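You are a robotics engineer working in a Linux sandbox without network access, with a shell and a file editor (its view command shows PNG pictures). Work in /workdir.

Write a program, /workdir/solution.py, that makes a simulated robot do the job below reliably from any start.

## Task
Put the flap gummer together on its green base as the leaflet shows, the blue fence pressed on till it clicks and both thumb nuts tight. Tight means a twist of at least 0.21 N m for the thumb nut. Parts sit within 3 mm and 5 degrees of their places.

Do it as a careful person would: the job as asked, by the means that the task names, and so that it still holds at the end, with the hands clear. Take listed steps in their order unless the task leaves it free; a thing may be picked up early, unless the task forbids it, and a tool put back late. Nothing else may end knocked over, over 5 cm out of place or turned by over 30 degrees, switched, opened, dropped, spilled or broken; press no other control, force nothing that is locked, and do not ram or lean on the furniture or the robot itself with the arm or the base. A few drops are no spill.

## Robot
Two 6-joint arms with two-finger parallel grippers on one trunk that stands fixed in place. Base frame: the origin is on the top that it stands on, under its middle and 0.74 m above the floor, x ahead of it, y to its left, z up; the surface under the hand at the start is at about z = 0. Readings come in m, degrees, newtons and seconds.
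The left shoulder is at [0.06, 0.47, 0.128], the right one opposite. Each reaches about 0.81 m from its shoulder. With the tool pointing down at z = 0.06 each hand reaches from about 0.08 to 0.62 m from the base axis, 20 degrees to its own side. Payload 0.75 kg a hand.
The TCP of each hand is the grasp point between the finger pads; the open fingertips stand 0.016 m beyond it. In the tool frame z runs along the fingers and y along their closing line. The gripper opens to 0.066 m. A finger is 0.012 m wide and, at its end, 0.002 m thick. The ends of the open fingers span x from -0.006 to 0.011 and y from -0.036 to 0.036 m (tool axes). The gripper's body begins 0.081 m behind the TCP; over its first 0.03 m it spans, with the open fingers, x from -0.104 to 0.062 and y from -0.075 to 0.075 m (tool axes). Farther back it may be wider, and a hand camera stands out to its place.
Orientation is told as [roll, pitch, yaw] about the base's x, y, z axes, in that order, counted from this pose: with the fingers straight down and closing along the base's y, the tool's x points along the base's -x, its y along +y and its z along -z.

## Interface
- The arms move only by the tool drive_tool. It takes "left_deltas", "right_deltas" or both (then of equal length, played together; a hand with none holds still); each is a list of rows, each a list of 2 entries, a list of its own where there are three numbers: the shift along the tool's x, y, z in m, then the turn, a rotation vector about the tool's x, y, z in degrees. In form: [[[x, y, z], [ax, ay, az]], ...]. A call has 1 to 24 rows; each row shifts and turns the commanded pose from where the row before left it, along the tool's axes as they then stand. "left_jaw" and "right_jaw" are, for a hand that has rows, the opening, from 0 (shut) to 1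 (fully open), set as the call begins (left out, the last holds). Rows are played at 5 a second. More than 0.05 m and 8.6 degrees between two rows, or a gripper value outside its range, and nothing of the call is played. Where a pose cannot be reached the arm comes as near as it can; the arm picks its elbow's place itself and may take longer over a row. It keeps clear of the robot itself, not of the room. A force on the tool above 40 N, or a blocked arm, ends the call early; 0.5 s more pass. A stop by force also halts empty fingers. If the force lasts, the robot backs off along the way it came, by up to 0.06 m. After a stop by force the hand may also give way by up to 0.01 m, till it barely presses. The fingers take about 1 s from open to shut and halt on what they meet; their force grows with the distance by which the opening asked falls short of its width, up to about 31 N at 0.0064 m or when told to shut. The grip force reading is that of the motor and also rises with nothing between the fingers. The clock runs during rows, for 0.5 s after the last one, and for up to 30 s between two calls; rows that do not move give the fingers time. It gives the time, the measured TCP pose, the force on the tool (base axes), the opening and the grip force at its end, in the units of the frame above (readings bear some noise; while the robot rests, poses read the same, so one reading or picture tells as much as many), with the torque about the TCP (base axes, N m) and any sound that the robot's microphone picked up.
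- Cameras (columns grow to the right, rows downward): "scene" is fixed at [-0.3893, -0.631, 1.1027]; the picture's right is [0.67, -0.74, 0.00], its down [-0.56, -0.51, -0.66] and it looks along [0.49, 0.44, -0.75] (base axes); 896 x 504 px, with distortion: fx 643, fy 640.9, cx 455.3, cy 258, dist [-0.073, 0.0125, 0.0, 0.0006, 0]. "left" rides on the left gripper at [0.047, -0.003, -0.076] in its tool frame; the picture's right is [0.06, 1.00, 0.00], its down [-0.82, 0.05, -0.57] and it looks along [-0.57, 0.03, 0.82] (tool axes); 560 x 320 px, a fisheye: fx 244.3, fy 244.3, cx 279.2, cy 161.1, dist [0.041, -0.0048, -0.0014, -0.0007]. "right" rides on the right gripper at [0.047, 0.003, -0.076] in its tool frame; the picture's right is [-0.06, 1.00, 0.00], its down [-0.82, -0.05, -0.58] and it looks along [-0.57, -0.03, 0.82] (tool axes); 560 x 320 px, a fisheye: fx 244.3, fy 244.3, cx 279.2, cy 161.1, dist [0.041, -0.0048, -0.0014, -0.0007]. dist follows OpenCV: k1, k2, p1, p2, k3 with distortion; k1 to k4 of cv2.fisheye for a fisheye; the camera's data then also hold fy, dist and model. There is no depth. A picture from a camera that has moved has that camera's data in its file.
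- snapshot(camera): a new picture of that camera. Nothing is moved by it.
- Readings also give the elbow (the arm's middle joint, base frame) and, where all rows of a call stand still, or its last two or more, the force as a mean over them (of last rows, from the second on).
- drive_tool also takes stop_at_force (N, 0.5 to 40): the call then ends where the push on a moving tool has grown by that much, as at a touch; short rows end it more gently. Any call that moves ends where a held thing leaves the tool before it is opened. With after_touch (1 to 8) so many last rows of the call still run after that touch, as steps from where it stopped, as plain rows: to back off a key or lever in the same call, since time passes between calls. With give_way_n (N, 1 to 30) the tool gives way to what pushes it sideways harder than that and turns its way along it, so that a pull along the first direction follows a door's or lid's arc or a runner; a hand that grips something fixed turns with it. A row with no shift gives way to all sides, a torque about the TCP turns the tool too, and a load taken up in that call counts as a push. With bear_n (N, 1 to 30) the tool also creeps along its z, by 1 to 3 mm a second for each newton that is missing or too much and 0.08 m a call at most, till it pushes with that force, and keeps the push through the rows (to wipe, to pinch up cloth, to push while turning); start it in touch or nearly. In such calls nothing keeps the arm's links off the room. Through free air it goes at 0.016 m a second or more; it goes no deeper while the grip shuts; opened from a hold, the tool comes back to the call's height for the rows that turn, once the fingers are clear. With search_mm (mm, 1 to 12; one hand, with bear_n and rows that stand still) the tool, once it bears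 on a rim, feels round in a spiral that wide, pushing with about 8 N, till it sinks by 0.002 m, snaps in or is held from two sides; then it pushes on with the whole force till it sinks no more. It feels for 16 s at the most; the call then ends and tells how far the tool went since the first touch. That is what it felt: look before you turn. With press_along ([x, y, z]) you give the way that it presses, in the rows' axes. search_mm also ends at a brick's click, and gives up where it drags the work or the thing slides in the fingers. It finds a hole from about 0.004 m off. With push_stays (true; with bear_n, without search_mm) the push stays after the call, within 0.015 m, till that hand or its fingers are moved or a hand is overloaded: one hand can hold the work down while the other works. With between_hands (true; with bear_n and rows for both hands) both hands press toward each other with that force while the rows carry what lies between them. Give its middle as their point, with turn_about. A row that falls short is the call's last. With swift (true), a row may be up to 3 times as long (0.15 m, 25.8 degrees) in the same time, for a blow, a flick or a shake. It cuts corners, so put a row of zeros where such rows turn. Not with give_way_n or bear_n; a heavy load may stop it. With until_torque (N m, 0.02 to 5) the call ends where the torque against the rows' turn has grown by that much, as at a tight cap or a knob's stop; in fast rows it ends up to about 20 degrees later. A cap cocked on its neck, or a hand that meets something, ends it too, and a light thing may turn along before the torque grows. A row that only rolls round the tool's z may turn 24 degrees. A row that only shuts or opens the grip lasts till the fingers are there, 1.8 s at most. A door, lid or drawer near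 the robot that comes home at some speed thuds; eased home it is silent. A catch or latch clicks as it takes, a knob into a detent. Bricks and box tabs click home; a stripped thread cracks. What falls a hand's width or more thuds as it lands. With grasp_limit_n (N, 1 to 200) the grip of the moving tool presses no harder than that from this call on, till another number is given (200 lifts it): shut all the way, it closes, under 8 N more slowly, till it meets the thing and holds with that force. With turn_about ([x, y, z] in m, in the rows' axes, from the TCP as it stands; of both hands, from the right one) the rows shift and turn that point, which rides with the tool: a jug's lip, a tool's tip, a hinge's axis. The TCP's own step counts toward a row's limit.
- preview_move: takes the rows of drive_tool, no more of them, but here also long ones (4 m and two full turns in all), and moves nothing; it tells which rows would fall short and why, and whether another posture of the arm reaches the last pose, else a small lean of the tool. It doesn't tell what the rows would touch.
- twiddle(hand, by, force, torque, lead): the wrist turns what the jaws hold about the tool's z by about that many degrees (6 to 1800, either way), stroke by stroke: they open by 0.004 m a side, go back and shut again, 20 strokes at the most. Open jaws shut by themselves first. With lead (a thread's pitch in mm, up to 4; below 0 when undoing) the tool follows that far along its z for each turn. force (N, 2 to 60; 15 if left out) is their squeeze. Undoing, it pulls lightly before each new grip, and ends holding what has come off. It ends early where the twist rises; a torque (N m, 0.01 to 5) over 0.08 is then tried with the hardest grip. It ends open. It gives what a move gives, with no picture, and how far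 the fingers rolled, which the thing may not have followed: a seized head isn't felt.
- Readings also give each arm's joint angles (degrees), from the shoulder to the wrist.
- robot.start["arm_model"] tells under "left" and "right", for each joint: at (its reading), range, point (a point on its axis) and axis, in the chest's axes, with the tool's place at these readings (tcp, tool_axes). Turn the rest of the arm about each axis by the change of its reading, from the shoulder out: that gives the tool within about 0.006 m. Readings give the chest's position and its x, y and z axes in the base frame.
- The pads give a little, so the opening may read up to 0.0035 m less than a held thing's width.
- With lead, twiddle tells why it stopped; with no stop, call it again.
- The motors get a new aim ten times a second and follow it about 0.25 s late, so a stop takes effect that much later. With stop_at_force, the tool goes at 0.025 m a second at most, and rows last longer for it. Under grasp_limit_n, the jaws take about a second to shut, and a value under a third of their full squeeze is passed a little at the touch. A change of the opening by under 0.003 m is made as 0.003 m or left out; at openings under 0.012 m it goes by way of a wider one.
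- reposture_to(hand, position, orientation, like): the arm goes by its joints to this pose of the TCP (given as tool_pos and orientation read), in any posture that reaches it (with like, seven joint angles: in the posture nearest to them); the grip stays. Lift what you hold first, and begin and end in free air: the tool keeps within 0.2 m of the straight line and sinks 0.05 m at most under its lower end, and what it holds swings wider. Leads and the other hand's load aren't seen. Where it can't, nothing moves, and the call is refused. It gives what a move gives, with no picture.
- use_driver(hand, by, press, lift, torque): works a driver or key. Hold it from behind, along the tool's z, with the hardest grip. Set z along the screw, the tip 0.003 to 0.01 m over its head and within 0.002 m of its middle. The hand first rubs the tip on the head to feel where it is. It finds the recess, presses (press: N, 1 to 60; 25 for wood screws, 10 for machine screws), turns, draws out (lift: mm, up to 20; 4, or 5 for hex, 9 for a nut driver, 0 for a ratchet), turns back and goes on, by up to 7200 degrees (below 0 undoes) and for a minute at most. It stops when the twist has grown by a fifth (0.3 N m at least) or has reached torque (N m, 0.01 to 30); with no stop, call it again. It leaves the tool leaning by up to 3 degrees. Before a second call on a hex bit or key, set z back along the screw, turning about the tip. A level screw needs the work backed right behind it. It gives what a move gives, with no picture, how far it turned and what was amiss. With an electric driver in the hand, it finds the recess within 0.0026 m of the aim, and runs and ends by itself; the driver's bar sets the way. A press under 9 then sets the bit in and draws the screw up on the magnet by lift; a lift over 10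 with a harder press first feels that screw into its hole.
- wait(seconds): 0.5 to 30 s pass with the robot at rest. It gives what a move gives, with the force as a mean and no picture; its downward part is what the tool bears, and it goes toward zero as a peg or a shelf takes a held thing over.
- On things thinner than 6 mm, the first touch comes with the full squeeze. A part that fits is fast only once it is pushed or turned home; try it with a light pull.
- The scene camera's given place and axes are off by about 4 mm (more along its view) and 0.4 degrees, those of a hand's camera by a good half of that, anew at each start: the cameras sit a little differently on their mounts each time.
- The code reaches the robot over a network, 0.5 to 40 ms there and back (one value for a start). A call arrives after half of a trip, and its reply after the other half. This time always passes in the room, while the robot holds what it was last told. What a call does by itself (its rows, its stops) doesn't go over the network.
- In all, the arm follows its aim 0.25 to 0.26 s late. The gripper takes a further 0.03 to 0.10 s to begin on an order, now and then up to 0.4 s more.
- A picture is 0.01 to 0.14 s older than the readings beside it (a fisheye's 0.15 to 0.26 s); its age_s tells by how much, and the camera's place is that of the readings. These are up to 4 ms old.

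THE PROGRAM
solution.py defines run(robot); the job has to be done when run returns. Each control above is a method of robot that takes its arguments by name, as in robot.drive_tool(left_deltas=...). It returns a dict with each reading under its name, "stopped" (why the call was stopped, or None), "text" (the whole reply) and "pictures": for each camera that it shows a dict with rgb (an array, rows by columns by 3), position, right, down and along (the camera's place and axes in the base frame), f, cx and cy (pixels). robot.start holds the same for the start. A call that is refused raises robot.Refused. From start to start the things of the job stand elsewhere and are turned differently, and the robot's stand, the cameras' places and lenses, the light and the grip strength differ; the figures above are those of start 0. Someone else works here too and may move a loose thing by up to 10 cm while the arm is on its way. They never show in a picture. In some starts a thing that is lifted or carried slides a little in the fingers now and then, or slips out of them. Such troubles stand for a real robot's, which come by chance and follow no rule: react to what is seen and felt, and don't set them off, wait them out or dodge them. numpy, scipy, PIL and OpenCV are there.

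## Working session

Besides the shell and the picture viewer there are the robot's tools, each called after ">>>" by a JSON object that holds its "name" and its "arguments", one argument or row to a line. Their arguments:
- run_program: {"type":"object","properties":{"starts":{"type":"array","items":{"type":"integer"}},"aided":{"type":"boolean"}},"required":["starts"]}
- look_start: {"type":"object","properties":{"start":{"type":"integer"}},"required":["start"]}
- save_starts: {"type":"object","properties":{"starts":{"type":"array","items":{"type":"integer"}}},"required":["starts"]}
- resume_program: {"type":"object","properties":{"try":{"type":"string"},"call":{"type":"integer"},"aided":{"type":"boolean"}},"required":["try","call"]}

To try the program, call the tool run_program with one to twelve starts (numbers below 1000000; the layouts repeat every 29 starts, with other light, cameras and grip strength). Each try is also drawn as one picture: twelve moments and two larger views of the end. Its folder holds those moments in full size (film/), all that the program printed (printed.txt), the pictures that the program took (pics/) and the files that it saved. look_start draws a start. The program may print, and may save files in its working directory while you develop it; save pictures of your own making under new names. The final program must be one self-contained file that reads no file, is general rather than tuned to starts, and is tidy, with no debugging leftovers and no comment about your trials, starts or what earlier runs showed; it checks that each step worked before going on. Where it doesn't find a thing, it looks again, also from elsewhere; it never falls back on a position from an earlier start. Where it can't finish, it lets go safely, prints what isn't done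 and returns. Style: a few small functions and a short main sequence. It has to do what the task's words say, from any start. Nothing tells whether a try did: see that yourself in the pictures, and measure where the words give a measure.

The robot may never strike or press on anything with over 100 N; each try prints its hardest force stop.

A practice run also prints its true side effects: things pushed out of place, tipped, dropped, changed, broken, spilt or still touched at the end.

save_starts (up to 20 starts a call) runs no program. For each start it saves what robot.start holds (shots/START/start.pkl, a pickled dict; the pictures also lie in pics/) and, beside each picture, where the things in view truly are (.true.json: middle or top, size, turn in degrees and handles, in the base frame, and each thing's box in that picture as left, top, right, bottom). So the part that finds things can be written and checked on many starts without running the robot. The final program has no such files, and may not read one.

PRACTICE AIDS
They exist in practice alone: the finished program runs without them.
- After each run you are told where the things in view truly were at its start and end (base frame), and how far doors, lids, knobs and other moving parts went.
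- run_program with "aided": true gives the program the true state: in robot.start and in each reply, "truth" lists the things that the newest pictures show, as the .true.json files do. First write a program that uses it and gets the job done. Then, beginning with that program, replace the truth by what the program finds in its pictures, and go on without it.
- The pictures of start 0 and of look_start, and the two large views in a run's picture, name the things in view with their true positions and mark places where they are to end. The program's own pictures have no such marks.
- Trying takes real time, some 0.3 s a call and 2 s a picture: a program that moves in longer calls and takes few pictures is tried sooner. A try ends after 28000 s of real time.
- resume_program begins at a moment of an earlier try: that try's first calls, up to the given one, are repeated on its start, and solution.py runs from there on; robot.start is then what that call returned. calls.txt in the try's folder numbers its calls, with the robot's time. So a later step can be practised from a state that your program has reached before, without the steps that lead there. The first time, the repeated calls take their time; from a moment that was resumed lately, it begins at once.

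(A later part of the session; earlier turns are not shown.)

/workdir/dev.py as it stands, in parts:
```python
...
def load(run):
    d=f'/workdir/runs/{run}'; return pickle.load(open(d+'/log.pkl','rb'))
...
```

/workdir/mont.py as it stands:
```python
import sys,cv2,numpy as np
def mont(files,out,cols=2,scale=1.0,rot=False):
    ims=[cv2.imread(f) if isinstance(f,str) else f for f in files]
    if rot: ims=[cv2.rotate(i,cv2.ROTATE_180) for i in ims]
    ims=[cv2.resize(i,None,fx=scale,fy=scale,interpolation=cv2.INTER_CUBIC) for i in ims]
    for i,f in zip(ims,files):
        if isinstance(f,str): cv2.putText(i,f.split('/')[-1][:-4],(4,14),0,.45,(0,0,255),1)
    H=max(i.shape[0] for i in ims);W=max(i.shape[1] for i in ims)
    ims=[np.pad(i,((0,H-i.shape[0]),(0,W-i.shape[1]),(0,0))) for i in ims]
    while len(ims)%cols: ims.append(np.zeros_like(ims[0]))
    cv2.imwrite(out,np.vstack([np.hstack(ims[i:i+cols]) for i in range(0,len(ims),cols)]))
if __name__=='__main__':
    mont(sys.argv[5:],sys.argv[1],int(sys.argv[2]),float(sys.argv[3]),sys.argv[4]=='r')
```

>>> {"name": "run_program", "arguments": {
  "starts": [22,12,6,1],
  "aided": true
}}

```text
start 22: the program ran to its end; ended at 1547 s after 782 calls; force stops 0; side effects: none; picture: runs/017_start22/film.png
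truly, at the start (base frame, m): paste pan middle [0.396, 0.34, 0.011], turned -88.0 degrees; bearing block middle [0.118, 0.214, 0.018], turned -48.0 degrees; bearing block middle [0.239, -0.045, 0.018], turned -51.0 degrees; bearing block middle [0.319, -0.114, 0.018], turned 19.0 degrees; bearing block middle [0.458, -0.096, 0.018], turned -168.0 degrees; gumming roller middle [0.147, 0.319, 0.019], turned -7.0 degrees; rubber roller middle [0.44, 0.37, 0.018], turned -88.0 degrees; feed board middle [0.401, 0.56, 0.01], turned -81.0 degrees; delivery board middle [0.591, 0.472, 0.005], turned -170.0 degrees; bearing cap middle [0.45, 0.123, 0.008], turned -122.0 degrees; bearing cap middle [0.443, -0.03, 0.008], turned 86.0 degrees; tie bar middle [0.492, 0.33, 0.005], turned -89.0 degrees; paper fence middle [0.447, -0.196, 0.008], turned 65.0 degrees; thumb nut middle [0.066, 0.078, 0.008], turned 138.0 degrees; thumb nut middle [0.378, -0.099, 0.008], turned 163.0 degrees; letter a block middle [0.383, -0.47, 0.012], turned -88.0 degrees
truly, at the end (base frame, m): paste pan middle [0.316, 0.15, 0.026], turned 91.0 degrees; bearing block middle [0.312, 0.078, 0.067], turned -90.0 degrees; bearing block middle [0.311, 0.223, 0.03], turned 90.0 degrees; bearing block middle [0.312, 0.222, 0.069], turned -90.0 degrees; bearing block middle [0.312, 0.078, 0.03], turned 90.0 degrees; gumming roller middle [0.312, 0.142, 0.044], turned -90.0 degrees; rubber roller middle [0.312, 0.151, 0.081], turned -90.0 degrees; feed board middle [0.252, 0.149, 0.062], turned -90.0 degrees; delivery board middle [0.373, 0.149, 0.057], turned -90.0 degrees; bearing cap middle [0.312, 0.222, 0.095], turned 90.0 degrees; bearing cap middle [0.312, 0.078, 0.093], turned -90.0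 degrees; tie bar middle [0.331, 0.15, 0.107], turned -90.0 degrees; paper fence middle [0.252, 0.207, 0.07], turned -90.0 degrees; thumb nut middle [0.331, 0.078, 0.121], turned 80.0 degrees; thumb nut middle [0.331, 0.222, 0.121], turned 176.0 degrees; letter e block middle [0.377, -0.405, 0.012], turned -92.0 degrees
 0.7 | -0.1 -1.6 -0.0]
 760    base 0.58 435 [1.1 -0.1 -1.1 | -0.1 -0.2 0.0]
 760   over entry [-0.4 2.4 25.5 | 0.6 -0.1 0.2]
 762    held 0.68 139 [-0.2 0.1 0.9 | -0.1 -2.0 0.0]
 762    base 0.55 395 [-0.4 0.2 -0.0 | -0.1 -0.0 -0.0]
 762   over entry [0.7 -1.3 3.8 | 0.1 -0.7 -0.1]
 762       trim [ 0.    0.    0.   -0.38  0.05 -0.04] [-0.7  1.3  0.   0.1]
 763       trim [ 0.    0.    0.    0.27 -0.09  0.1 ] [ 0.3 -1.  -0.  -0.1]
 764       trim [ 0.    0.    0.    0.13 -0.08 -0.08] [ 0.  -0.6 -0.   0.1]
 765   dipped [-0.3 -0.2 -2.5 | 0.8 -1.0 -0.1] F [-1.9, 1.4, 0.8] 
 766    lowered -1 [0.0 0.2 -4.1 | 0.2 -0.3 -0.1] F [5.8, -7.7, -2.1] 
 767    lowered -4 [-0.0 0.1 -4.1 | 0.1 0.0 0.2] F [5.2, -7.1, -0.9] 
 768    lowered -6 [0.1 0.1 -4.2 | -0.0 0.1 0.2] F [-0.4, 0.7, 8.1] 
 770 [{'name': 'thumb nut', 'centre': [0.331, 0.078, 0.126], 'size': [0.031, 0.031, 0.015], 'yaw': 14.0, 'tilt': 0, 'foot_top_z': [0.118, 0.133]}, {'name': 'thumb nut', 'centre': [0.331, 0.222, 0.121], 'size': [0.031, 0.031, 0.015], 'yaw': 176.0, 'tilt': 0, 'foot_top_z': [0.114, 0.129]}]
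 771 F [-2.1, 2.5, -0.9] {'fingers rolled': 462.0, 'strokes': 8} [-0.05, 0.02, 0.09] [{'name': 'thumb nut', 'centre': [0.331, 0.078, 0.124], 'size': [0.031, 0.031, 0.015], 'yaw': -124.0, 'tilt': 0, 'foot_top_z': [0.117, 0.132]}, {'name': 'thumb nut', 'centre': [0.331, 0.222, 0.121], 'size': [0.031, 0.031, 0.015], 'yaw': 176.0, 'tilt': 0, 'foot_top_z': [0.114, 0.129]}]
 771   turned [1.3 1.3 9.3 | 2.0 -1.6 62.3]
 773 F [2.7, -5.7, 0.8] {'fingers rolled': 720.0, 'strokes': 5} [0.03, 0.0, 0.05] [{'name': 'thumb nut', 'centre': [0.331, 0.078, 0.122], 'size': [0.031, 0.031, 0.015], 'yaw': -127.0, 'tilt': 0, 'foot_top_z': [0.114, 0.129]}, {'name': 'thumb nut', 'centre': [0.331, 0.222, 0.121], 'size': [0.031, 0.031, 0.015], 'yaw': 176.0, 'tilt': 0, 'foot_top_z': [0.114, 0.129]}]
 773   turned [1.3 4.0 7.2 | 1.5 -1.6 64.7]
 775 F [0.1, 0.8, 1.9] {'fingers rolled': 155.0, 'strokes': 4} [-0.04, 0.01, 0.02] [{'name': 'thumb nut', 'centre': [0.331, 0.078, 0.121], 'size': [0.031, 0.031, 0.015], 'yaw': 80.0, 'tilt': 0, 'foot_top_z': [0.114, 0.129]}, {'name': 'thumb nut', 'centre': [0.331, 0.222, 0.121], 'size': [0.031, 0.031, 0.015], 'yaw': 176.0, 'tilt': 0, 'foot_top_z': [0.114, 0.129]}]
 775   turned [-1.9 0.0 -3.9 | 0.7 -1.9 65.9]
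 780    base 0.75 486 [0.6 0.2 -0.3 | -0.1 -0.2 -0.2]
 780   check base 0.75 part 0.90 0.89 160 [-0.4 0.3 5.8 | 1.4 4.3 1.9]








































cpu 110 calls 782

start 12: the program ran to its end; ended at 427 s after 260 calls; force stops 0; side effects: none; picture: runs/017_start12/film.png
truly, at the start (base frame, m): paste pan middle [0.343, 0.196, 0.011], turned -174.0 degrees; bearing block middle [0.292, -0.341, 0.018], turned -19.0 degrees; bearing block middle [0.426, -0.082, 0.018], turned 137.0 degrees; bearing block middle [0.226, -0.174, 0.018], turned 151.0 degrees; bearing block middle [0.176, -0.324, 0.018], turned -6.0 degrees; gumming roller middle [0.213, 0.296, 0.022], turned 8.0 degrees; rubber roller middle [0.54, 0.35, 0.018], turned -106.0 degrees; feed board middle [0.375, 0.441, 0.01], turned -107.0 degrees; delivery board middle [0.478, 0.404, 0.005], turned -86.0 degrees; bearing cap middle [0.401, 0.056, 0.008], turned -149.0 degrees; bearing cap middle [0.354, -0.352, 0.008], turned 149.0 degrees; tie bar middle [0.428, 0.189, 0.005], turned -89.0 degrees; paper fence middle [0.318, -0.184, 0.008], turned -97.0 degrees; thumb nut middle [0.473, -0.372, 0.008], turned -5.0 degrees; thumb nut middle [0.373, -0.236, 0.008], turned -89.0 degrees; roller rest middle [0.123, 0.272, 0.018], turned -77.0 degrees
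truly, at the end (base frame, m): paste pan middle [0.477, 0.243, 0.016], turned 115.0 degrees; bearing block middle [0.262, -0.072, 0.03], turned -90.0 degrees; bearing block middle [0.263, 0.072, 0.03], turned 90.0 degrees; bearing block middle [0.226, -0.174, 0.018], turned 151.0 degrees; bearing block middle [0.176, -0.324, 0.018], turned -6.0 degrees; gumming roller middle [0.427, 0.394, 0.029], turned -13.0 degrees; rubber roller middle [0.54, 0.35, 0.018], turned -106.0 degrees; feed board middle [0.375, 0.44, 0.01], turned -107.0 degrees; delivery board middle [0.479, 0.403, 0.005], turned -87.0 degrees; bearing cap middle [0.401, 0.056, 0.008], turned -149.0 degrees; bearing cap middle [0.354, -0.352, 0.008], turned 149.0 degrees; tie bar middle [0.428, 0.189, 0.005], turned -89.0 degrees; paper fence middle [0.318, -0.184, 0.008], turned -97.0 degrees; thumb nut middle [0.473, -0.372, 0.008], turned -5.0 degrees; thumb nut middle [0.373, -0.236, 0.008], turned -89.0 degrees; letter g block middle [0.327, -0.425, 0.012], turned -83.0 degrees
 [ 0.    0.    0.    0.2  -0.18 -0.16] [ 0.3  0.9 -0.   0.1]
 218       trim [ 0.    0.    0.   -0.38  0.11  0.36] [ 0.2 -1.3 -0.  -0.3]
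 219       trim [ 0.    0.    0.   -0.09  0.11 -0.  ] [-0.2 -0.4  0.   0. ]
 220   dipped [0.0 0.4 -10.8 | -0.2 1.2 -0.0] F [-1.4, 1.5, -0.8] 
 221    lowered -1 [0.5 0.5 -0.1 | 0.3 -0.1 -0.0] F [3.3, -5.4, 1.4] 
 222    lowered -4 [0.7 0.9 -0.3 | 0.2 -0.3 -0.0] F [-0.4, 3.2, 9.3] 
 226    base 0.49 254 [0.6 0.7 -0.9 | 0.0 0.2 0.1]
 226   check base 0.49 part 0.11 0.11 16 [2.3 0.5 -0.3 | -0.0 -0.1 -0.6]
 226 MOVE feed board left score -0.0 seat grip [-3.0 0.0 18.0 | 0.0 0.0 180.0] from [385.8 436.9 2.2 | 0.0 0.0 72.4] to [207.2 -1.1 52.0 | 0.0 0.0 89.7]
 228    follow 0.16 0.02 35 [-0.3 0.7 -0.5 | -0.0 -0.0 -1.5]
 228    follow 0.30 0.04 51 [2.8 19.3 -4.7 | -0.0 -0.1 1.5]
the feed board is not where it was
 232 !! drive_tool F [-4.9, 1.8, -1.8] {'heard': 'thud'}
 235 MOVE feed board left score -0.1 seat grip [-3.0 0.0 18.0 | 0.0 0.0 180.0] from [385.6 438.1 -1.6 | 0.0 0.0 72.5] to [207.2 -1.1 52.0 | 0.0 0.0 89.7]
 237    follow 0.69 0.21 149 [-0.2 3.6 4.2 | -0.0 -0.4 -0.2]
 239    follow 0.66 0.23 177 [1.3 0.1 0.1 | -0.1 -0.6 0.3]
 241    follow 0.55 0.29 164 [-1.2 -0.2 0.1 | -0.3 -0.5 -0.2]
 241    follow 0.55 0.29 165 [-1.2 -0.2 0.1 | -0.3 -0.5 -0.2]
the feed board is not where it was
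 246 MOVE feed board left score -0.0 seat grip [-3.0 0.0 18.0 | 0.0 0.0 180.0] from [382.5 439.4 0.1 | 0.0 0.0 72.4] to [207.2 -1.1 52.0 | 0.0 0.0 89.7]
 248    follow 0.57 0.39 125 [-0.4 0.5 2.9 | -0.0 -0.9 -0.1]
 250    follow 0.52 0.34 137 [0.1 -0.4 0.5 | -0.1 -1.1 -0.1]
 250    follow 0.52 0.34 137 [0.1 -0.4 0.5 | -0.1 -1.1 -0.1]
the feed board is not where it was
 254 MOVE feed board left score -0.0 seat grip [-3.0 0.0 18.0 | 0.0 0.0 180.0] from [384.9 439.2 5.1 | 0.0 0.0 72.5] to [207.2 -1.1 52.0 | 0.0 0.0 89.7]
 257    follow 0.61 0.38 130 [-1.7 2.8 -2.1 | -0.1 -0.9 -0.5]
 259    follow 0.54 0.36 139 [0.9 -0.3 0.5 | -0.2 -1.0 0.1]
 259    follow 0.53 0.36 138 [0.9 -0.3 0.5 | -0.2 -1.0 0.1]
the feed board is not where it was
Traceback (most recent call last):
  File "solution.py", line 1652, in run
    _run(SPY)
    ~~~~^^^^^
  File "solution.py", line 1571, in run
    fill(bench, seat)
    ~~~~^^^^^^^^^^^^^
  File "solution.py", line 1560, in fill
    raise Trouble(f'the {seat.kind.name} would not go to its place')
<run_path>.Trouble: the feed board would not go to its place









































cpu 50 calls 260

start 6: the program ran to its end; ended at 1129 s after 586 calls; force stops 0; side effects: none; picture: runs/017_start6/film.png
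truly, at the start (base frame, m): paste pan middle [0.466, 0.201, 0.011], turned 39.0 degrees; bearing block middle [0.244, 0.216, 0.018], turned -85.0 degrees; bearing block middle [0.136, -0.049, 0.018], turned 79.0 degrees; bearing block middle [0.099, 0.026, 0.018], turned 13.0 degrees; bearing block middle [0.409, -0.224, 0.018], turned -174.0 degrees; gumming roller middle [0.077, 0.237, 0.019], turned -57.0 degrees; rubber roller middle [0.483, 0.45, 0.028], turned -103.0 degrees; feed board middle [0.359, 0.525, 0.01], turned -37.0 degrees; delivery board middle [0.494, 0.408, 0.005], turned -92.0 degrees; bearing cap middle [0.477, -0.095, 0.008], turned 124.0 degrees; bearing cap middle [0.354, -0.272, 0.008], turned -147.0 degrees; tie bar middle [0.593, 0.396, 0.005], turned 74.0 degrees; paper fence middle [0.339, -0.172, 0.008], turned 29.0 degrees; thumb nut middle [0.068, -0.186, 0.008], turned 93.0 degrees; thumb nut middle [0.468, 0.026, 0.008], turned -73.0 degrees; roller rest middle [0.282, 0.335, 0.018], turned -90.0 degrees
truly, at the end (base frame, m): paste pan middle [0.313, 0.048, 0.028], turned 90.0 degrees; bearing block middle [0.312, 0.122, 0.03], turned -90.0 degrees; bearing block middle [0.312, 0.122, 0.067], turned 90.0 degrees; bearing block middle [0.312, -0.022, 0.067], turned 90.0 degrees; bearing block middle [0.312, -0.022, 0.03], turned 90.0 degrees; gumming roller middle [0.312, 0.042, 0.044], turned -90.0 degrees; rubber roller middle [0.312, 0.049, 0.08], turned -90.0 degrees; feed board middle [0.252, 0.05, 0.062], turned -90.0 degrees; delivery board middle [0.372, 0.05, 0.057], turned -90.0 degrees; bearing cap middle [0.312, -0.022, 0.093], turned -90.0 degrees; bearing cap middle [0.312, 0.122, 0.093], turned 90.0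 degrees; tie bar middle [0.331, 0.051, 0.106], turned 90.0 degrees; paper fence middle [0.252, 0.108, 0.07], turned -90.0 degrees; thumb nut middle [0.068, -0.186, 0.008], turned 93.0 degrees; thumb nut middle [0.331, 0.122, 0.12], turned 25.0 degrees; letter f block middle [0.383, -0.44, 0.012], turned -92.0 degrees
tre': [0.331, 0.122, 0.122], 'size': [0.031, 0.031, 0.015], 'yaw': 98.0, 'tilt': 0, 'foot_top_z': [0.114, 0.129]}]
 580   turned [2.5 5.2 7.4 | 8.7 -1.6 -115.6]
 582 F [-1.0, 2.0, -1.1] {'fingers rolled': 346.0, 'strokes': 6} [-0.07, -0.11, 0.07] [{'name': 'thumb nut', 'centre': [0.068, -0.186, 0.008], 'size': [0.031, 0.031, 0.015], 'yaw': 93.0, 'tilt': 0, 'foot_top_z': [0.0, 0.015]}, {'name': 'thumb nut', 'centre': [0.331, 0.122, 0.121], 'size': [0.031, 0.031, 0.015], 'yaw': 120.0, 'tilt': 0, 'foot_top_z': [0.113, 0.128]}]
 582   turned [5.2 5.0 0.3 | 9.5 -1.2 -114.8]
 584 !! twiddle F [-0.1, -0.4, 0.8] {'stopped': 'the grip shut on nothing', 'fingers rolled': 128.0, 'strokes': 2}
 584 F [-0.1, -0.4, 0.8] {'stopped': 'the grip shut on nothing', 'fingers rolled': 128.0, 'strokes': 2} [0.0, 0.06, -0.04] [{'name': 'thumb nut', 'centre': [0.068, -0.186, 0.008], 'size': [0.031, 0.031, 0.015], 'yaw': 93.0, 'tilt': 0, 'foot_top_z': [0.0, 0.015]}, {'name': 'thumb nut', 'centre': [0.331, 0.122, 0.12], 'size': [0.031, 0.031, 0.015], 'yaw': 25.0, 'tilt': 0, 'foot_top_z': [0.113, 0.128]}]
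 584   turned [-8.9 -15.7 -1.1 | 9.0 -0.7 -137.7]
the left arm does not reach
Traceback (most recent call last):
  File "solution.py", line 1554, in fill
    carry(bench, next_move(bench, seat))
    ~~~~~^^^^^^^^^^^^^^^^^^^^^^^^^^^^^^^
  File "solution.py", line 1525, in carry
    insert(bench, move)
    ~~~~~~^^^^^^^^^^^^^
  File "solution.py", line 1508, in insert
    release(arm, seat.hover)
    ~~~~~~~^^^^^^^^^^^^^^^^^
  File "solution.py", line 1398, in release
    arm.glide(raised(arm.tool, 0.02), pace=5 * MM, learn=False)
    ~~~~~~~~~^^^^^^^^^^^^^^^^^^^^^^^^^^^^^^^^^^^^^^^^^^^^^^^^^^
  File "solution.py", line 811, in glide
    raise Trouble(f'the {self.side} arm does not reach')
<run_path>.Trouble: the left arm does not reach

During handling of the above exception, another exception occurred:

Traceback (most recent call last):
  File "solution.py", line 1652, in run
    _run(SPY)
    ~~~~^^^^^
  File "solution.py", line 1571, in run
    fill(bench, seat)
    ~~~~^^^^^^^^^^^^^
  File "solution.py", line 1557, in fill
    recover(bench)
    ~~~~~~~^^^^^^^
  File "solution.py", line 1539, in recover
    arm.glide(raised(arm.tool, LIFT))
    ~~~~~~~~~^^^^^^^^^^^^^^^^^^^^^^^^
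  File "solution.py", line 811, in glide
    raise Trouble(f'the {self.side} arm does not reach')
<run_path>.Trouble: the left arm does not reach









































cpu 94 calls 586

start 1: the program ran to its end; ended at 1053 s after 604 calls; force stops 0; side effects: none; picture: runs/017_start1/film.png
truly, at the start (base frame, m): paste pan middle [0.343, 0.293, 0.011], turned -88.0 degrees; bearing block middle [0.255, -0.076, 0.018], turned -93.0 degrees; bearing block middle [0.408, -0.268, 0.018], turned -42.0 degrees; bearing block middle [0.072, -0.25, 0.018], turned 103.0 degrees; bearing block middle [0.417, 0.179, 0.018], turned 149.0 degrees; gumming roller middle [0.198, 0.361, 0.03], turned -86.0 degrees; rubber roller middle [0.1, 0.219, 0.018], turned 114.0 degrees; feed board middle [0.394, 0.505, 0.01], turned 66.0 degrees; delivery board middle [0.56, 0.491, 0.005], turned -129.0 degrees; bearing cap middle [0.446, 0.055, 0.008], turned 105.0 degrees; bearing cap middle [0.361, -0.107, 0.008], turned 25.0 degrees; tie bar middle [0.466, 0.318, 0.005], turned -121.0 degrees; paper fence middle [0.269, -0.172, 0.008], turned 136.0 degrees; thumb nut middle [0.399, -0.178, 0.008], turned -9.0 degrees; thumb nut middle [0.112, -0.1, 0.008], turned 113.0 degrees; leaflet middle [0.516, -0.52, 0.133], turned -90.0 degrees
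truly, at the end (base frame, m): paste pan middle [0.262, 0.1, 0.023], turned -90.0 degrees; bearing block middle [0.262, 0.172, 0.067], turned 90.0 degrees; bearing block middle [0.262, 0.028, 0.03], turned -90.0 degrees; bearing block middle [0.262, 0.028, 0.067], turned -90.0 degrees; bearing block middle [0.261, 0.172, 0.03], turned 90.0 degrees; gumming roller middle [0.262, 0.11, 0.044], turned 90.0 degrees; rubber roller middle [0.262, 0.1, 0.08], turned 90.0 degrees; feed board middle [0.202, 0.1, 0.062], turned -90.0 degrees; delivery board middle [0.322, 0.1, 0.057], turned -91.0 degrees; bearing cap middle [0.262, 0.172, 0.093], turned -90.0 degrees; bearing cap middle [0.262, 0.027, 0.093], turned -90.0 degrees; tie bar middle [0.281, 0.1, 0.106], turned -90.0 degrees; paper fence middle [0.202, 0.158, 0.07], turned 90.0 degrees; thumb nut middle [0.281, 0.172, 0.12], turned 56.0 degrees; thumb nut middle [0.281, 0.028, 0.125], turned -47.0 degrees; letter f block middle [0.333, -0.39, 0.012], turned -92.0 degrees
 bears again, or is held from two sides; the commanded pose is now the measured one', 'the left tool went since the first touch': [-0.0012, 0.004, -0.0114], 'stopped in row 4 (left hand)': 'it sank and bears again, or is held from two sides; the commanded pose is now the measured one'}
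 600       bear 6 {'search_mm': 3} F [-1.4, 1.3, -2.7] {'stopped': 'stopped in row 4 (left hand): it sank and bears again, or is held from two sides; the commanded pose is now the measured one', 'the left tool went since the first touch': [-0.0012, 0.004, -0.0114], 'stopped in row 4 (left hand)': 'it sank and bears again, or is held from two sides; the commanded pose is now the measured one'}
 600 searched [3.5 0.6 -5.7 | -0.2 0.3 0.3]
 602 F [1.7, -2.5, -1.5] {'fingers rolled': 123.0, 'strokes': 5} [-0.02, -0.04, -0.04] [{'name': 'thumb nut', 'centre': [0.281, 0.172, 0.12], 'size': [0.031, 0.031, 0.015], 'yaw': 56.0, 'tilt': 0, 'foot_top_z': [0.112, 0.127]}, {'name': 'thumb nut', 'centre': [0.281, 0.028, 0.125], 'size': [0.031, 0.031, 0.015], 'yaw': -47.0, 'tilt': 0, 'foot_top_z': [0.118, 0.133]}]
 602   turned [4.8 2.4 -10.7 | 10.0 0.1 -149.3]
the left arm does not reach
Traceback (most recent call last):
  File "solution.py", line 1554, in fill
    carry(bench, next_move(bench, seat))
    ~~~~~^^^^^^^^^^^^^^^^^^^^^^^^^^^^^^^
  File "solution.py", line 1525, in carry
    insert(bench, move)
    ~~~~~~^^^^^^^^^^^^^
  File "solution.py", line 1508, in insert
    release(arm, seat.hover)
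    ~~~~~~~^^^^^^^^^^^^^^^^^
  File "solution.py", line 1398, in release
    arm.glide(raised(arm.tool, 0.02), pace=5 * MM, learn=False)
    ~~~~~~~~~^^^^^^^^^^^^^^^^^^^^^^^^^^^^^^^^^^^^^^^^^^^^^^^^^^
  File "solution.py", line 811, in glide
    raise Trouble(f'the {self.side} arm does not reach')
<run_path>.Trouble: the left arm does not reach

During handling of the above exception, another exception occurred:

Traceback (most recent call last):
  File "solution.py", line 1652, in run
    _run(SPY)
    ~~~~^^^^^
  File "solution.py", line 1571, in run
    fill(bench, seat)
    ~~~~^^^^^^^^^^^^^
  File "solution.py", line 1557, in fill
    recover(bench)
    ~~~~~~~^^^^^^^
  File "solution.py", line 1539, in recover
    arm.glide(raised(arm.tool, LIFT))
    ~~~~~~~~~^^^^^^^^^^^^^^^^^^^^^^^^
  File "solution.py", line 811, in glide
    raise Trouble(f'the {self.side} arm does not reach')
<run_path>.Trouble: the left arm does not reach









































cpu 84 calls 604
```

```bash
cd /workdir; cat > tl.py <<'E'
"""tl.py RUN name [from to]: timeline of the truth of things with that name, when it changes"""
import sys,pickle
st,log=pickle.load(open(f'/workdir/runs/{sys.argv[1]}/log.pkl','rb')); last=None
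lo,hi=(int(sys.argv[3]),int(sys.argv[4])) if len(sys.argv)>3 else (0,1e9)
for n,(name,kw,r) in enumerate(log,1):
    if isinstance(r,dict) and r.get('truth') and lo<=n<=hi:
        now=sorted((*[round(c*1000) for c in t['centre']],t['yaw'],t.get('tilt')) for t in r['truth'] if any(w in t['name'] for w in sys.argv[2].split(',')))
        if now and now!=last: print(n,name,*now); last=now
E
for s in 22 6 12; do echo == $s; grep -E 'MOVE' runs/017_start$s/printed.txt | cut -c1-100 | head -8; python tl.py 017_start$s 'paste pan' | tail -12; done; grep -v '^$' runs/017_start12/printed.txt | awk '($1>=195 && $1<=226)' | grep -v -E 'trim' | cut -c1-170; python tl.py 017_start12 gumming 195 235
```

```text
== 22
  63 MOVE paste pan left score -17.8 relay grip [49.0 3.0 23.0 | 0.0 0.0 90.0] from [391.5 337.9 -0.
  83 MOVE paste pan left score -2.0 seat grip [-27.0 0.0 29.0 | 0.0 0.0 180.0] from [279.0 604.6 0.1
 108 MOVE bearing block left score -1.7 seat grip [5.8 0.0 41.0 | -20.4 -0.0 178.8] from [113.8 213.
 123 MOVE bearing block left score -1.7 seat grip [5.8 0.0 41.0 | -20.4 -0.0 178.8] from [238.2 -47.
 164 MOVE bearing block right score -5.0 relay grip [19.0 0.0 41.0 | 0.0 0.0 0.0] from [455.8 -95.3 
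 186 MOVE bearing block left score -1.7 seat grip [5.8 0.0 41.0 | -20.4 -0.0 178.8] from [297.4 -23.
 223 MOVE gumming roller left score -1.0 seat grip [8.0 0.0 10.0 | 0.0 0.0 0.0] from [134.0 320.6 15
 251 MOVE feed board left score -0.0 seat grip [-3.0 0.0 18.0 | 0.0 0.0 180.0] from [394.3 557.2 0.5
97 drive_tool (313, 152, 40, 90.0, 2)
99 drive_tool (314, 150, 34, 90.0, 1)
101 drive_tool (313, 149, 33, 90.0, 1)
102 drive_tool (312, 150, 24, 90.0, 1)
103 drive_tool (313, 150, 23, 90.0, 1)
104 drive_tool (313, 150, 23, 90.0, 0)
248 drive_tool (313, 151, 25, 90.0, 2)
249 drive_tool (316, 155, 42, 90.0, 2)
250 drive_tool (316, 158, 125, 89.0, 28)
251 snapshot (316, 158, 125, 89.0, 29)
252 reposture_to (314, 154, 129, 90.0, 33)
253 drive_tool (316, 150, 26, 91.0, 6)
== 6
  65 MOVE paste pan left score -2.0 seat grip [27.0 0.0 29.0 | 0.0 0.0 0.0] from [469.7 203.1 -1.1 |
  89 MOVE bearing block left score -1.7 seat grip [5.8 0.0 41.0 | -20.4 -0.0 178.8] from [245.2 217.
 121 MOVE bearing block right score -1.7 seat grip [5.8 0.0 41.0 | -20.4 -0.0 178.8] from [412.6 -22
 156 MOVE gumming roller left score -1.7 seat grip [9.0 0.0 10.1 | 0.0 6.0 0.0] from [73.9 245.8 15.
 183 MOVE feed board left score -0.0 seat grip [-3.0 0.0 18.0 | 0.0 0.0 180.0] from [361.8 527.4 1.1
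 206 MOVE rubber roller left score -3.4 relay grip [3.0 0.0 9.0 | 0.0 0.0 0.0] from [486.6 453.7 24.
 224 MOVE delivery board left score -0.0 seat grip [3.0 0.0 18.0 | 0.0 0.0 0.0] from [498.1 410.4 0.
 245 MOVE paper fence right score -5.0 relay grip [0.7 0.0 21.4 | 0.0 -13.0 0.0] from [343.6 -167.7 
75 drive_tool (466, 201, 70, 39.0, 0)
77 drive_tool (310, 47, 104, 90.0, 1)
79 drive_tool (312, 48, 39, 90.0, 1)
81 drive_tool (312, 49, 34, 90.0, 1)
83 drive_tool (311, 51, 24, 90.0, 1)
84 drive_tool (312, 49, 23, 90.0, 0)
85 drive_tool (312, 49, 23, 90.0, 1)
86 drive_tool (312, 49, 23, 90.0, 0)
180 drive_tool (311, 50, 23, 90.0, 0)
181 drive_tool (310, 51, 36, 90.0, 1)
182 drive_tool (312, 52, 119, 90.0, 1)
184 drive_tool (313, 48, 28, 90.0, 3)
== 12
  64 MOVE paste pan left score -2.3 seat grip [27.0 0.0 29.0 | 0.0 0.0 0.0] from [352.7 193.7 -2.8 |
  97 MOVE bearing block right score -7.3 relay grip [13.0 0.0 41.0 | 0.0 0.0 180.0] from [430.6 -84.
 115 MOVE bearing block left score -4.0 seat grip [22.2 0.0 40.7 | 0.0 20.0 0.0] from [413.7 -51.1 0
 152 MOVE bearing block right score -1.7 seat grip [5.8 0.0 41.0 | -20.4 -0.0 178.8] from [291.4 -34
 195 MOVE gumming roller left score -1.1 seat grip [8.0 0.0 10.0 | 0.0 0.0 0.0] from [219.4 302.5 6.
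 226 MOVE feed board left score -0.0 seat grip [-3.0 0.0 18.0 | 0.0 0.0 180.0] from [385.8 436.9 2.2
 235 MOVE feed board left score -0.1 seat grip [-3.0 0.0 18.0 | 0.0 0.0 180.0] from [385.6 438.1 -1.
 246 MOVE feed board left score -0.0 seat grip [-3.0 0.0 18.0 | 0.0 0.0 180.0] from [382.5 439.4 0.1
90 drive_tool (262, -1, 31, -90.0, 1)
91 drive_tool (261, -1, 27, -90.0, 1)
92 drive_tool (262, -2, 26, -90.0, 3)
223 drive_tool (262, -3, 26, -90.0, 3)
224 drive_tool (261, 0, 37, -90.0, 2)
225 drive_tool (262, 0, 120, -90.0, 2)
227 drive_tool (379, 443, 51, -107.0, 7)
229 drive_tool (379, 443, 105, -107.0, 8)
230 drive_tool (304, 478, 200, 2.0, 10)
232 drive_tool (484, 236, 32, 100.0, 22)
233 snapshot (483, 233, 32, 99.0, 22)
234 drive_tool (477, 243, 16, 115.0, 7)
 195    base 0.87 543 [-0.5 -1.1 1.1 | -0.0 -0.0 -0.0]
 195   check base 0.87 part 0.75 0.82 78 [0.8 0.5 0.2 | 0.0 -0.3 0.3]
 195 MOVE gumming roller left score -1.1 seat grip [8.0 0.0 10.0 | 0.0 0.0 0.0] from [219.4 302.5 6.2 | 0.1 -2.1 6.4] to [267.2 -1.4 43.5 | -0.0 -0.0 -90.3]
 199    follow 0.96 0.74 220 [-5.2 -7.6 11.6 | -0.4 0.9 1.7]
 201    follow 0.89 0.68 266 [-2.4 0.1 3.4 | -1.3 0.1 -0.0]
 203    follow 0.86 0.63 312 [-0.0 0.9 0.3 | -1.4 0.4 0.0]
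 203    grasp miss [0.2 1.2 0.6 | 0.3 0.3 0.2]
 204    width 35.5 [-0.3 0.0 0.2 | 0.0 0.1 0.0]
 206    held 0.89 283 [-0.7 -0.0 -1.1 | 0.0 0.4 0.0]
 208    held 0.88 250 [-0.8 -0.0 -2.1 | -0.0 1.3 0.0]
 208    base 0.89 270 [0.9 -0.6 -1.9 | -0.1 0.2 -0.1]
 208   over entry [-0.0 -2.5 85.1 | -0.1 1.5 -0.0]
 210    held 0.86 122 [-1.3 0.1 -1.8 | -0.0 1.3 0.1]
 210    base 0.75 347 [0.6 2.1 -0.1 | 0.2 0.2 0.2]
 210   over entry [2.6 -3.6 4.0 | -0.2 0.4 -0.5]
 212    held 0.83 101 [-1.4 -0.0 -2.0 | 0.0 1.4 -0.0]
 212    base 0.80 399 [0.1 -0.2 0.4 | -0.1 -0.0 0.1]
 212   over entry [-0.0 -2.3 -2.0 | -0.3 0.8 -0.1]
 214    held 0.86 106 [-1.3 -0.0 -2.1 | -0.0 1.4 -0.0]
 214    base 0.78 386 [-0.1 -0.1 0.1 | -0.0 -0.0 0.0]
 214   over entry [0.2 -1.6 -1.9 | -0.2 0.6 -0.2]
 216    held 0.83 103 [-1.3 0.0 -2.1 | 0.0 1.4 -0.0]
 216    base 0.77 383 [-0.1 0.0 0.0 | -0.0 0.0 -0.0]
 216   over entry [-0.4 -1.1 -1.7 | -0.3 0.7 0.1]
 220   dipped [0.0 0.4 -10.8 | -0.2 1.2 -0.0] F [-1.4, 1.5, -0.8] 
 221    lowered -1 [0.5 0.5 -0.1 | 0.3 -0.1 -0.0] F [3.3, -5.4, 1.4] 
 222    lowered -4 [0.7 0.9 -0.3 | 0.2 -0.3 -0.0] F [-0.4, 3.2, 9.3] 
 226    base 0.49 254 [0.6 0.7 -0.9 | 0.0 0.2 0.1]
 226   check base 0.49 part 0.11 0.11 16 [2.3 0.5 -0.3 | -0.0 -0.1 -0.6]
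 226 MOVE feed board left score -0.0 seat grip [-3.0 0.0 18.0 | 0.0 0.0 180.0] from [385.8 436.9 2.2 | 0.0 0.0 72.4] to [207.2 -1.1 52.0 | 0.0 0.0 89.7]
195 snapshot (213, 296, 22, 8.0, 1)
204 drive_tool (214, 295, 22, 8.0, 1)
205 drive_tool (213, 297, 76, 8.0, 1)
207 drive_tool (260, -9, 140, -90.0, 2)
209 drive_tool (258, -10, 59, -90.0, 1)
211 drive_tool (260, -8, 54, -90.0, 1)
213 drive_tool (261, -8, 54, -90.0, 1)
215 drive_tool (261, -7, 54, -90.0, 1)
218 drive_tool (263, -7, 54, -90.0, 1)
219 drive_tool (262, -8, 54, -90.0, 1)
220 drive_tool (262, -8, 45, -90.0, 1)
221 drive_tool (263, -8, 44, -90.0, 1)
222 drive_tool (263, -9, 44, -90.0, 1)
223 drive_tool (263, -9, 44, -90.0, 4)
224 drive_tool (263, -8, 52, -90.0, 10)
225 drive_tool (264, -8, 134, -90.0, 10)
227 drive_tool (376, 427, 64, -110.0, 13)
229 drive_tool (376, 427, 118, -110.0, 14)
230 drive_tool (321, 480, 212, -1.0, 15)
232 drive_tool (422, 405, 32, -35.0, 173)
233 snapshot (422, 405, 32, -35.0, 172)
234 drive_tool (428, 412, 29, -34.0, 144)
```

```bash
cd /workdir && python - <<'E'
from dev import *
for run,ns in (('017_start12',range(220,226)),('017_start22',range(244,251)),('017_start6',range(176,183)),('017_start1',range(1,1))):
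    st,log=load(run)
    for n in ns:
        name,kw,r=log[n-1]
        if name=='snapshot': continue
        print(run,n,r['left_tool_pos'],r['left_orientation'],r['left_width'],r['left_grasp_force'],r['left_contact_force'],[(t['name'][:3],t['foot_top_z']) for t in r['truth'] if t['name'] in('paste pan','gumming roller')])
print([t for t in r['truth'] if t['name'] in('paste pan','gumming roller')])
E
grep -A32 'MOVE gumming' runs/017_start1/printed.txt | grep -v trim | cut -c1-150;  grep -A32 'MOVE gumming' runs/017_start6/printed.txt | grep -v trim | cut -c1-150; python show.py 017_start12 216 226 228 017_start6 183
```

```text
017_start12 220 [0.2678, -0.0002, 0.0506] [-1.6, 1.7, -86.7] 0.0355 24.4 [-1.4, 1.5, -0.8] [('pas', [0.012, 0.039]), ('gum', [0.022, 0.068])]
017_start12 221 [0.2679, -0.0005, 0.0492] [-1.2, 0.4, -86.7] 0.0355 23.7 [3.3, -5.4, 1.4] [('pas', [0.012, 0.039]), ('gum', [0.022, 0.065])]
017_start12 222 [0.2682, -0.0007, 0.0491] [-1.3, 0.2, -86.7] 0.0355 23.7 [-0.4, 3.2, 9.3] [('pas', [0.012, 0.039]), ('gum', [0.022, 0.065])]
017_start12 223 [0.2686, -0.0012, 0.0474] [-1.3, 0.1, -86.8] 0.04 0.0 [1.3, -2.7, 1.1] [('pas', [0.012, 0.04]), ('gum', [0.021, 0.066])]
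017_start12 224 [0.2676, -0.0, 0.0583] [-1.7, 1.0, -86.9] 0.04 0.0 [0.6, -0.1, -6.8] [('pas', [0.025, 0.05]), ('gum', [0.026, 0.078])]
017_start12 225 [0.268, -0.0009, 0.1408] [-1.3, 0.7, -86.9] 0.04 0.2 [-0.3, -0.1, -6.4] [('pas', [0.107, 0.132]), ('gum', [0.108, 0.161])]
017_start22 244 [0.3127, 0.1367, 0.0529] [3.3, 1.5, -91.6] 0.0353 32.7 [-1.3, 0.1, 11.7] [('pas', [0.012, 0.034]), ('gum', [0.021, 0.074])]
017_start22 245 [0.3114, 0.1379, 0.0481] [3.0, 0.8, -92.1] 0.0353 33.1 [-1.6, 1.0, 1.7] [('pas', [0.012, 0.034]), ('gum', [0.022, 0.065])]
017_start22 246 [0.3132, 0.1376, 0.048] [3.0, 1.8, -91.6] 0.0353 33.4 [-4.8, 4.6, 3.4] [('pas', [0.012, 0.034]), ('gum', [0.022, 0.065])]
017_start22 247 [0.3132, 0.1373, 0.0479] [3.0, 1.8, -91.6] 0.0353 32.5 [-2.6, 2.1, 9.3] [('pas', [0.012, 0.034]), ('gum', [0.022, 0.065])]
017_start22 248 [0.3137, 0.1378, 0.048] [2.8, 2.1, -91.5] 0.0414 0.0 [-2.6, -0.5, -0.9] [('pas', [0.013, 0.037]), ('gum', [0.02, 0.067])]
017_start22 249 [0.3175, 0.1416, 0.0645] [2.5, 3.0, -90.9] 0.0414 0.3 [-1.0, -1.7, -6.5] [('pas', [0.029, 0.054]), ('gum', [0.033, 0.08])]
017_start22 250 [0.3173, 0.1398, 0.1475] [2.4, 3.1, -90.0] 0.0414 0.0 [0.7, -1.6, -5.9] [('pas', [0.091, 0.159]), ('gum', [0.066, 0.196])]
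017_start6 176 [0.3122, 0.0455, 0.054] [-2.6, 6.1, -89.0] 0.0355 28.1 [-2.0, 3.5, -2.1] [('pas', [0.012, 0.034]), ('gum', [0.019, 0.075])]
017_start6 177 [0.3124, 0.0441, 0.0508] [-1.8, 4.1, -88.5] 0.0355 28.1 [3.6, -5.8, 0.9] [('pas', [0.012, 0.034]), ('gum', [0.019, 0.068])]
017_start6 178 [0.3127, 0.044, 0.0507] [-1.5, 3.9, -88.3] 0.0355 28.1 [2.3, -4.0, 5.9] [('pas', [0.012, 0.034]), ('gum', [0.019, 0.068])]
017_start6 179 [0.3128, 0.0439, 0.0507] [-1.4, 3.8, -88.4] 0.0355 27.6 [-2.4, 2.4, 11.2] [('pas', [0.012, 0.034]), ('gum', [0.019, 0.068])]
017_start6 180 [0.3122, 0.0445, 0.0478] [-1.7, 4.0, -88.4] 0.0414 0.0 [-1.2, 2.8, -2.2] [('pas', [0.012, 0.034]), ('gum', [0.019, 0.068])]
017_start6 181 [0.3109, 0.0455, 0.0607] [-2.3, 4.7, -88.7] 0.0414 0.1 [0.4, -0.3, -7.8] [('pas', [0.024, 0.048]), ('gum', [0.027, 0.075])]
017_start6 182 [0.312, 0.0454, 0.1433] [-2.1, 5.0, -89.2] 0.0414 0.0 [0.9, -2.6, -6.4] [('pas', [0.107, 0.131]), ('gum', [0.108, 0.159])]
[{'name': 'paste pan', 'centre': [0.312, 0.052, 0.119], 'size': [0.1, 0.052, 0.022], 'yaw': 90.0, 'tilt': 1, 'foot_top_z': [0.107, 0.131]}, {'name': 'gumming roller', 'centre': [0.313, 0.042, 0.134], 'size': [0.183, 0.042, 0.042], 'yaw': -90.0, 'tilt': 7, 'foot_top_z': [0.108, 0.159]}]
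 160 MOVE gumming roller left score -2.0 seat grip [2.0 0.0 10.0 | 0.0 0.0 180.0] from [189.4 366.1 17.5 | 0.7 -0.6 93.4] to [266.3 99.5 43.5 | 0.0 0.
 164    follow 0.36 0.56 65 [-1.4 3.2 0.7 | 0.0 0.2 -0.2]
 164    follow 0.85 0.91 149 [0.3 -13.5 5.1 | 0.3 2.6 0.0]
 166    follow 0.79 0.82 186 [-1.6 -0.9 3.2 | -0.3 -0.7 0.7]
 168    follow 0.73 0.75 189 [0.2 0.0 1.2 | 0.4 -0.4 -0.1]
 171    grasp miss [-1.2 -0.5 -0.1 | -1.0 0.3 -0.7]
 172    width 35.5 [-1.4 0.0 -0.1 | 0.0 0.3 0.0]
 174    held 0.74 177 [-0.3 0.1 -2.1 | -0.1 1.4 -0.2]
 177    held 0.77 172 [-0.0 0.1 -2.7 | -0.0 2.3 -0.2]
 177    base 0.89 276 [0.2 -0.1 -0.3 | 0.0 -0.0 0.1]
 177   over entry [1.3 -1.5 83.2 | -0.3 -0.5 -0.2]
 179    held 0.79 136 [-0.0 0.2 -2.5 | -0.0 2.3 -0.3]
 179    base 0.83 391 [0.1 0.3 0.0 | -0.2 -0.0 0.0]
 179   over entry [-1.8 -1.5 10.4 | 0.1 -0.0 0.3]
 181    held 0.79 130 [0.0 0.2 -2.5 | -0.0 2.1 -0.3]
 181    base 0.80 391 [0.1 -0.0 0.1 | -0.0 0.0 0.1]
 181   over entry [-0.1 -1.2 5.9 | 0.0 0.0 0.0]
 183   dipped [-0.9 -1.1 -4.5 | 0.1 0.5 0.0] F [1.3, 0.7, 1.0] 
 184    lowered -1 [-0.9 -0.8 4.5 | 0.2 -0.1 0.0] F [-1.2, 3.0, 15.9] 
 185       bear 6 {'search_mm': 3} F [7.2, -11.7, 3.0] {'the left tool went since the first touch': [0.0, 0.0033, -0.005]}
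 185   caught 0 [-4.2 -0.8 -0.4 | 0.3 -1.2 -0.5] F [7.2, -11.7, 3.0] {'the left tool went since the first touch': [0.0, 0.0033, -0.005]}
 186    lowered -3 [-4.0 -1.2 -0.2 | 0.2 0.2 -0.2] F [0.8, 2.6, -0.6] 
 187    lowered -5 [-4.1 -1.2 -0.2 | 0.0 0.3 -0.1] F [1.8, 1.5, 6.1] 
 188    lowered -8 [-4.0 -1.1 -0.2 | 0.0 0.3 -0.1] F [0.5, 1.3, 10.5] 
 192    base 0.78 448 [0.0 -0.1 0.1 | -0.1 0.0 0.0]
 192   check base 0.78 part 0.86 0.93 44 [-1.0 -0.6 0.5 | 0.0 0.4 -0.9]
 192 MOVE feed board left score -0.0 seat grip [-3.0 0.0 18.0 | 0.0 0.0 180.0] from [398.4 502.1 -1.1 | -0.0 -0.0 -113.6] to [206.3 99.5 52.0 | 0.0 0.
 195    follow 1.00 0.86 216 [-1.1 2.1 1.8 | 0.0 -0.4 -0.4]
 156 MOVE gumming roller left score -1.7 seat grip [9.0 0.0 10.1 | 0.0 6.0 0.0] from [73.9 245.8 15.0 | -0.9 -1.6 -57.1] to [314.8 53.7 43.5 | -0.0 -0
 159    follow 0.88 0.57 222 [0.0 0.8 -3.1 | -1.3 -3.4 1.0]
 161    follow 0.89 0.51 269 [-0.3 0.4 2.3 | 0.7 1.3 -0.1]
 163    follow 0.90 0.46 298 [0.2 0.3 1.5 | 0.3 0.5 -0.2]
 167    grasp miss [-1.4 -0.8 0.0 | 0.7 0.4 0.1]
 168    width 35.5 [-1.3 0.0 -0.0 | 0.0 0.4 0.0]
 170    held 0.96 305 [-1.3 0.1 -2.0 | -0.0 1.3 0.3]
 172    held 0.91 269 [-1.3 0.1 -2.6 | -0.0 1.9 0.3]
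 172    base 0.91 258 [0.9 -1.3 -1.3 | -0.1 0.1 -0.0]
 172   over entry [-1.8 -0.1 87.1 | 0.0 0.6 0.2]
 174    held 0.79 157 [-1.6 0.1 -2.4 | -0.0 1.8 0.3]
 174    base 0.76 388 [0.0 1.5 -0.1 | 0.2 0.1 -0.0]
 174   over entry [2.5 0.3 8.3 | -0.2 0.0 0.2]
 176   dipped [-0.5 -0.2 -8.4 | -1.1 2.0 -0.5] F [-2.0, 3.5, -2.1] 
 177    lowered -1 [1.2 -0.0 0.2 | -0.2 -0.1 -0.1] F [3.6, -5.8, 0.9] 
 178    lowered -4 [1.3 0.3 0.1 | 0.1 -0.3 0.1] F [2.3, -4.0, 5.9] 
 179    lowered -6 [1.4 0.4 0.1 | 0.2 -0.4 -0.1] F [-2.4, 2.4, 11.2] 
 183    base 0.52 261 [0.8 -1.1 -0.3 | -0.2 0.2 0.0]
 183   check base 0.52 part 0.22 0.05 33 [1.6 -2.0 1.9 | -0.1 -1.4 -12.6]
 183 MOVE feed board left score -0.0 seat grip [-3.0 0.0 18.0 | 0.0 0.0 180.0] from [361.8 527.4 1.1 | 0.0 0.0 143.0] to [254.8 53.7 52.0 | 0.0 0.0 90
 185    follow 0.91 0.84 193 [3.3 1.9 0.9 | 0.0 -1.2 -0.2]
 187    follow 0.88 0.87 231 [-0.7 -0.8 -0.4 | -0.2 -0.6 0.1]
 189    follow 0.84 0.80 247 [-0.4 0.3 -0.7 | -0.0 -0.3 0.0]
 192    grasp miss [0.1 -0.9 -0.8 | 0.0 0.1 -0.2]
 193    width 47.0 [-0.1 0.0 -1.2 | 0.0 -0.0 0.0]
```

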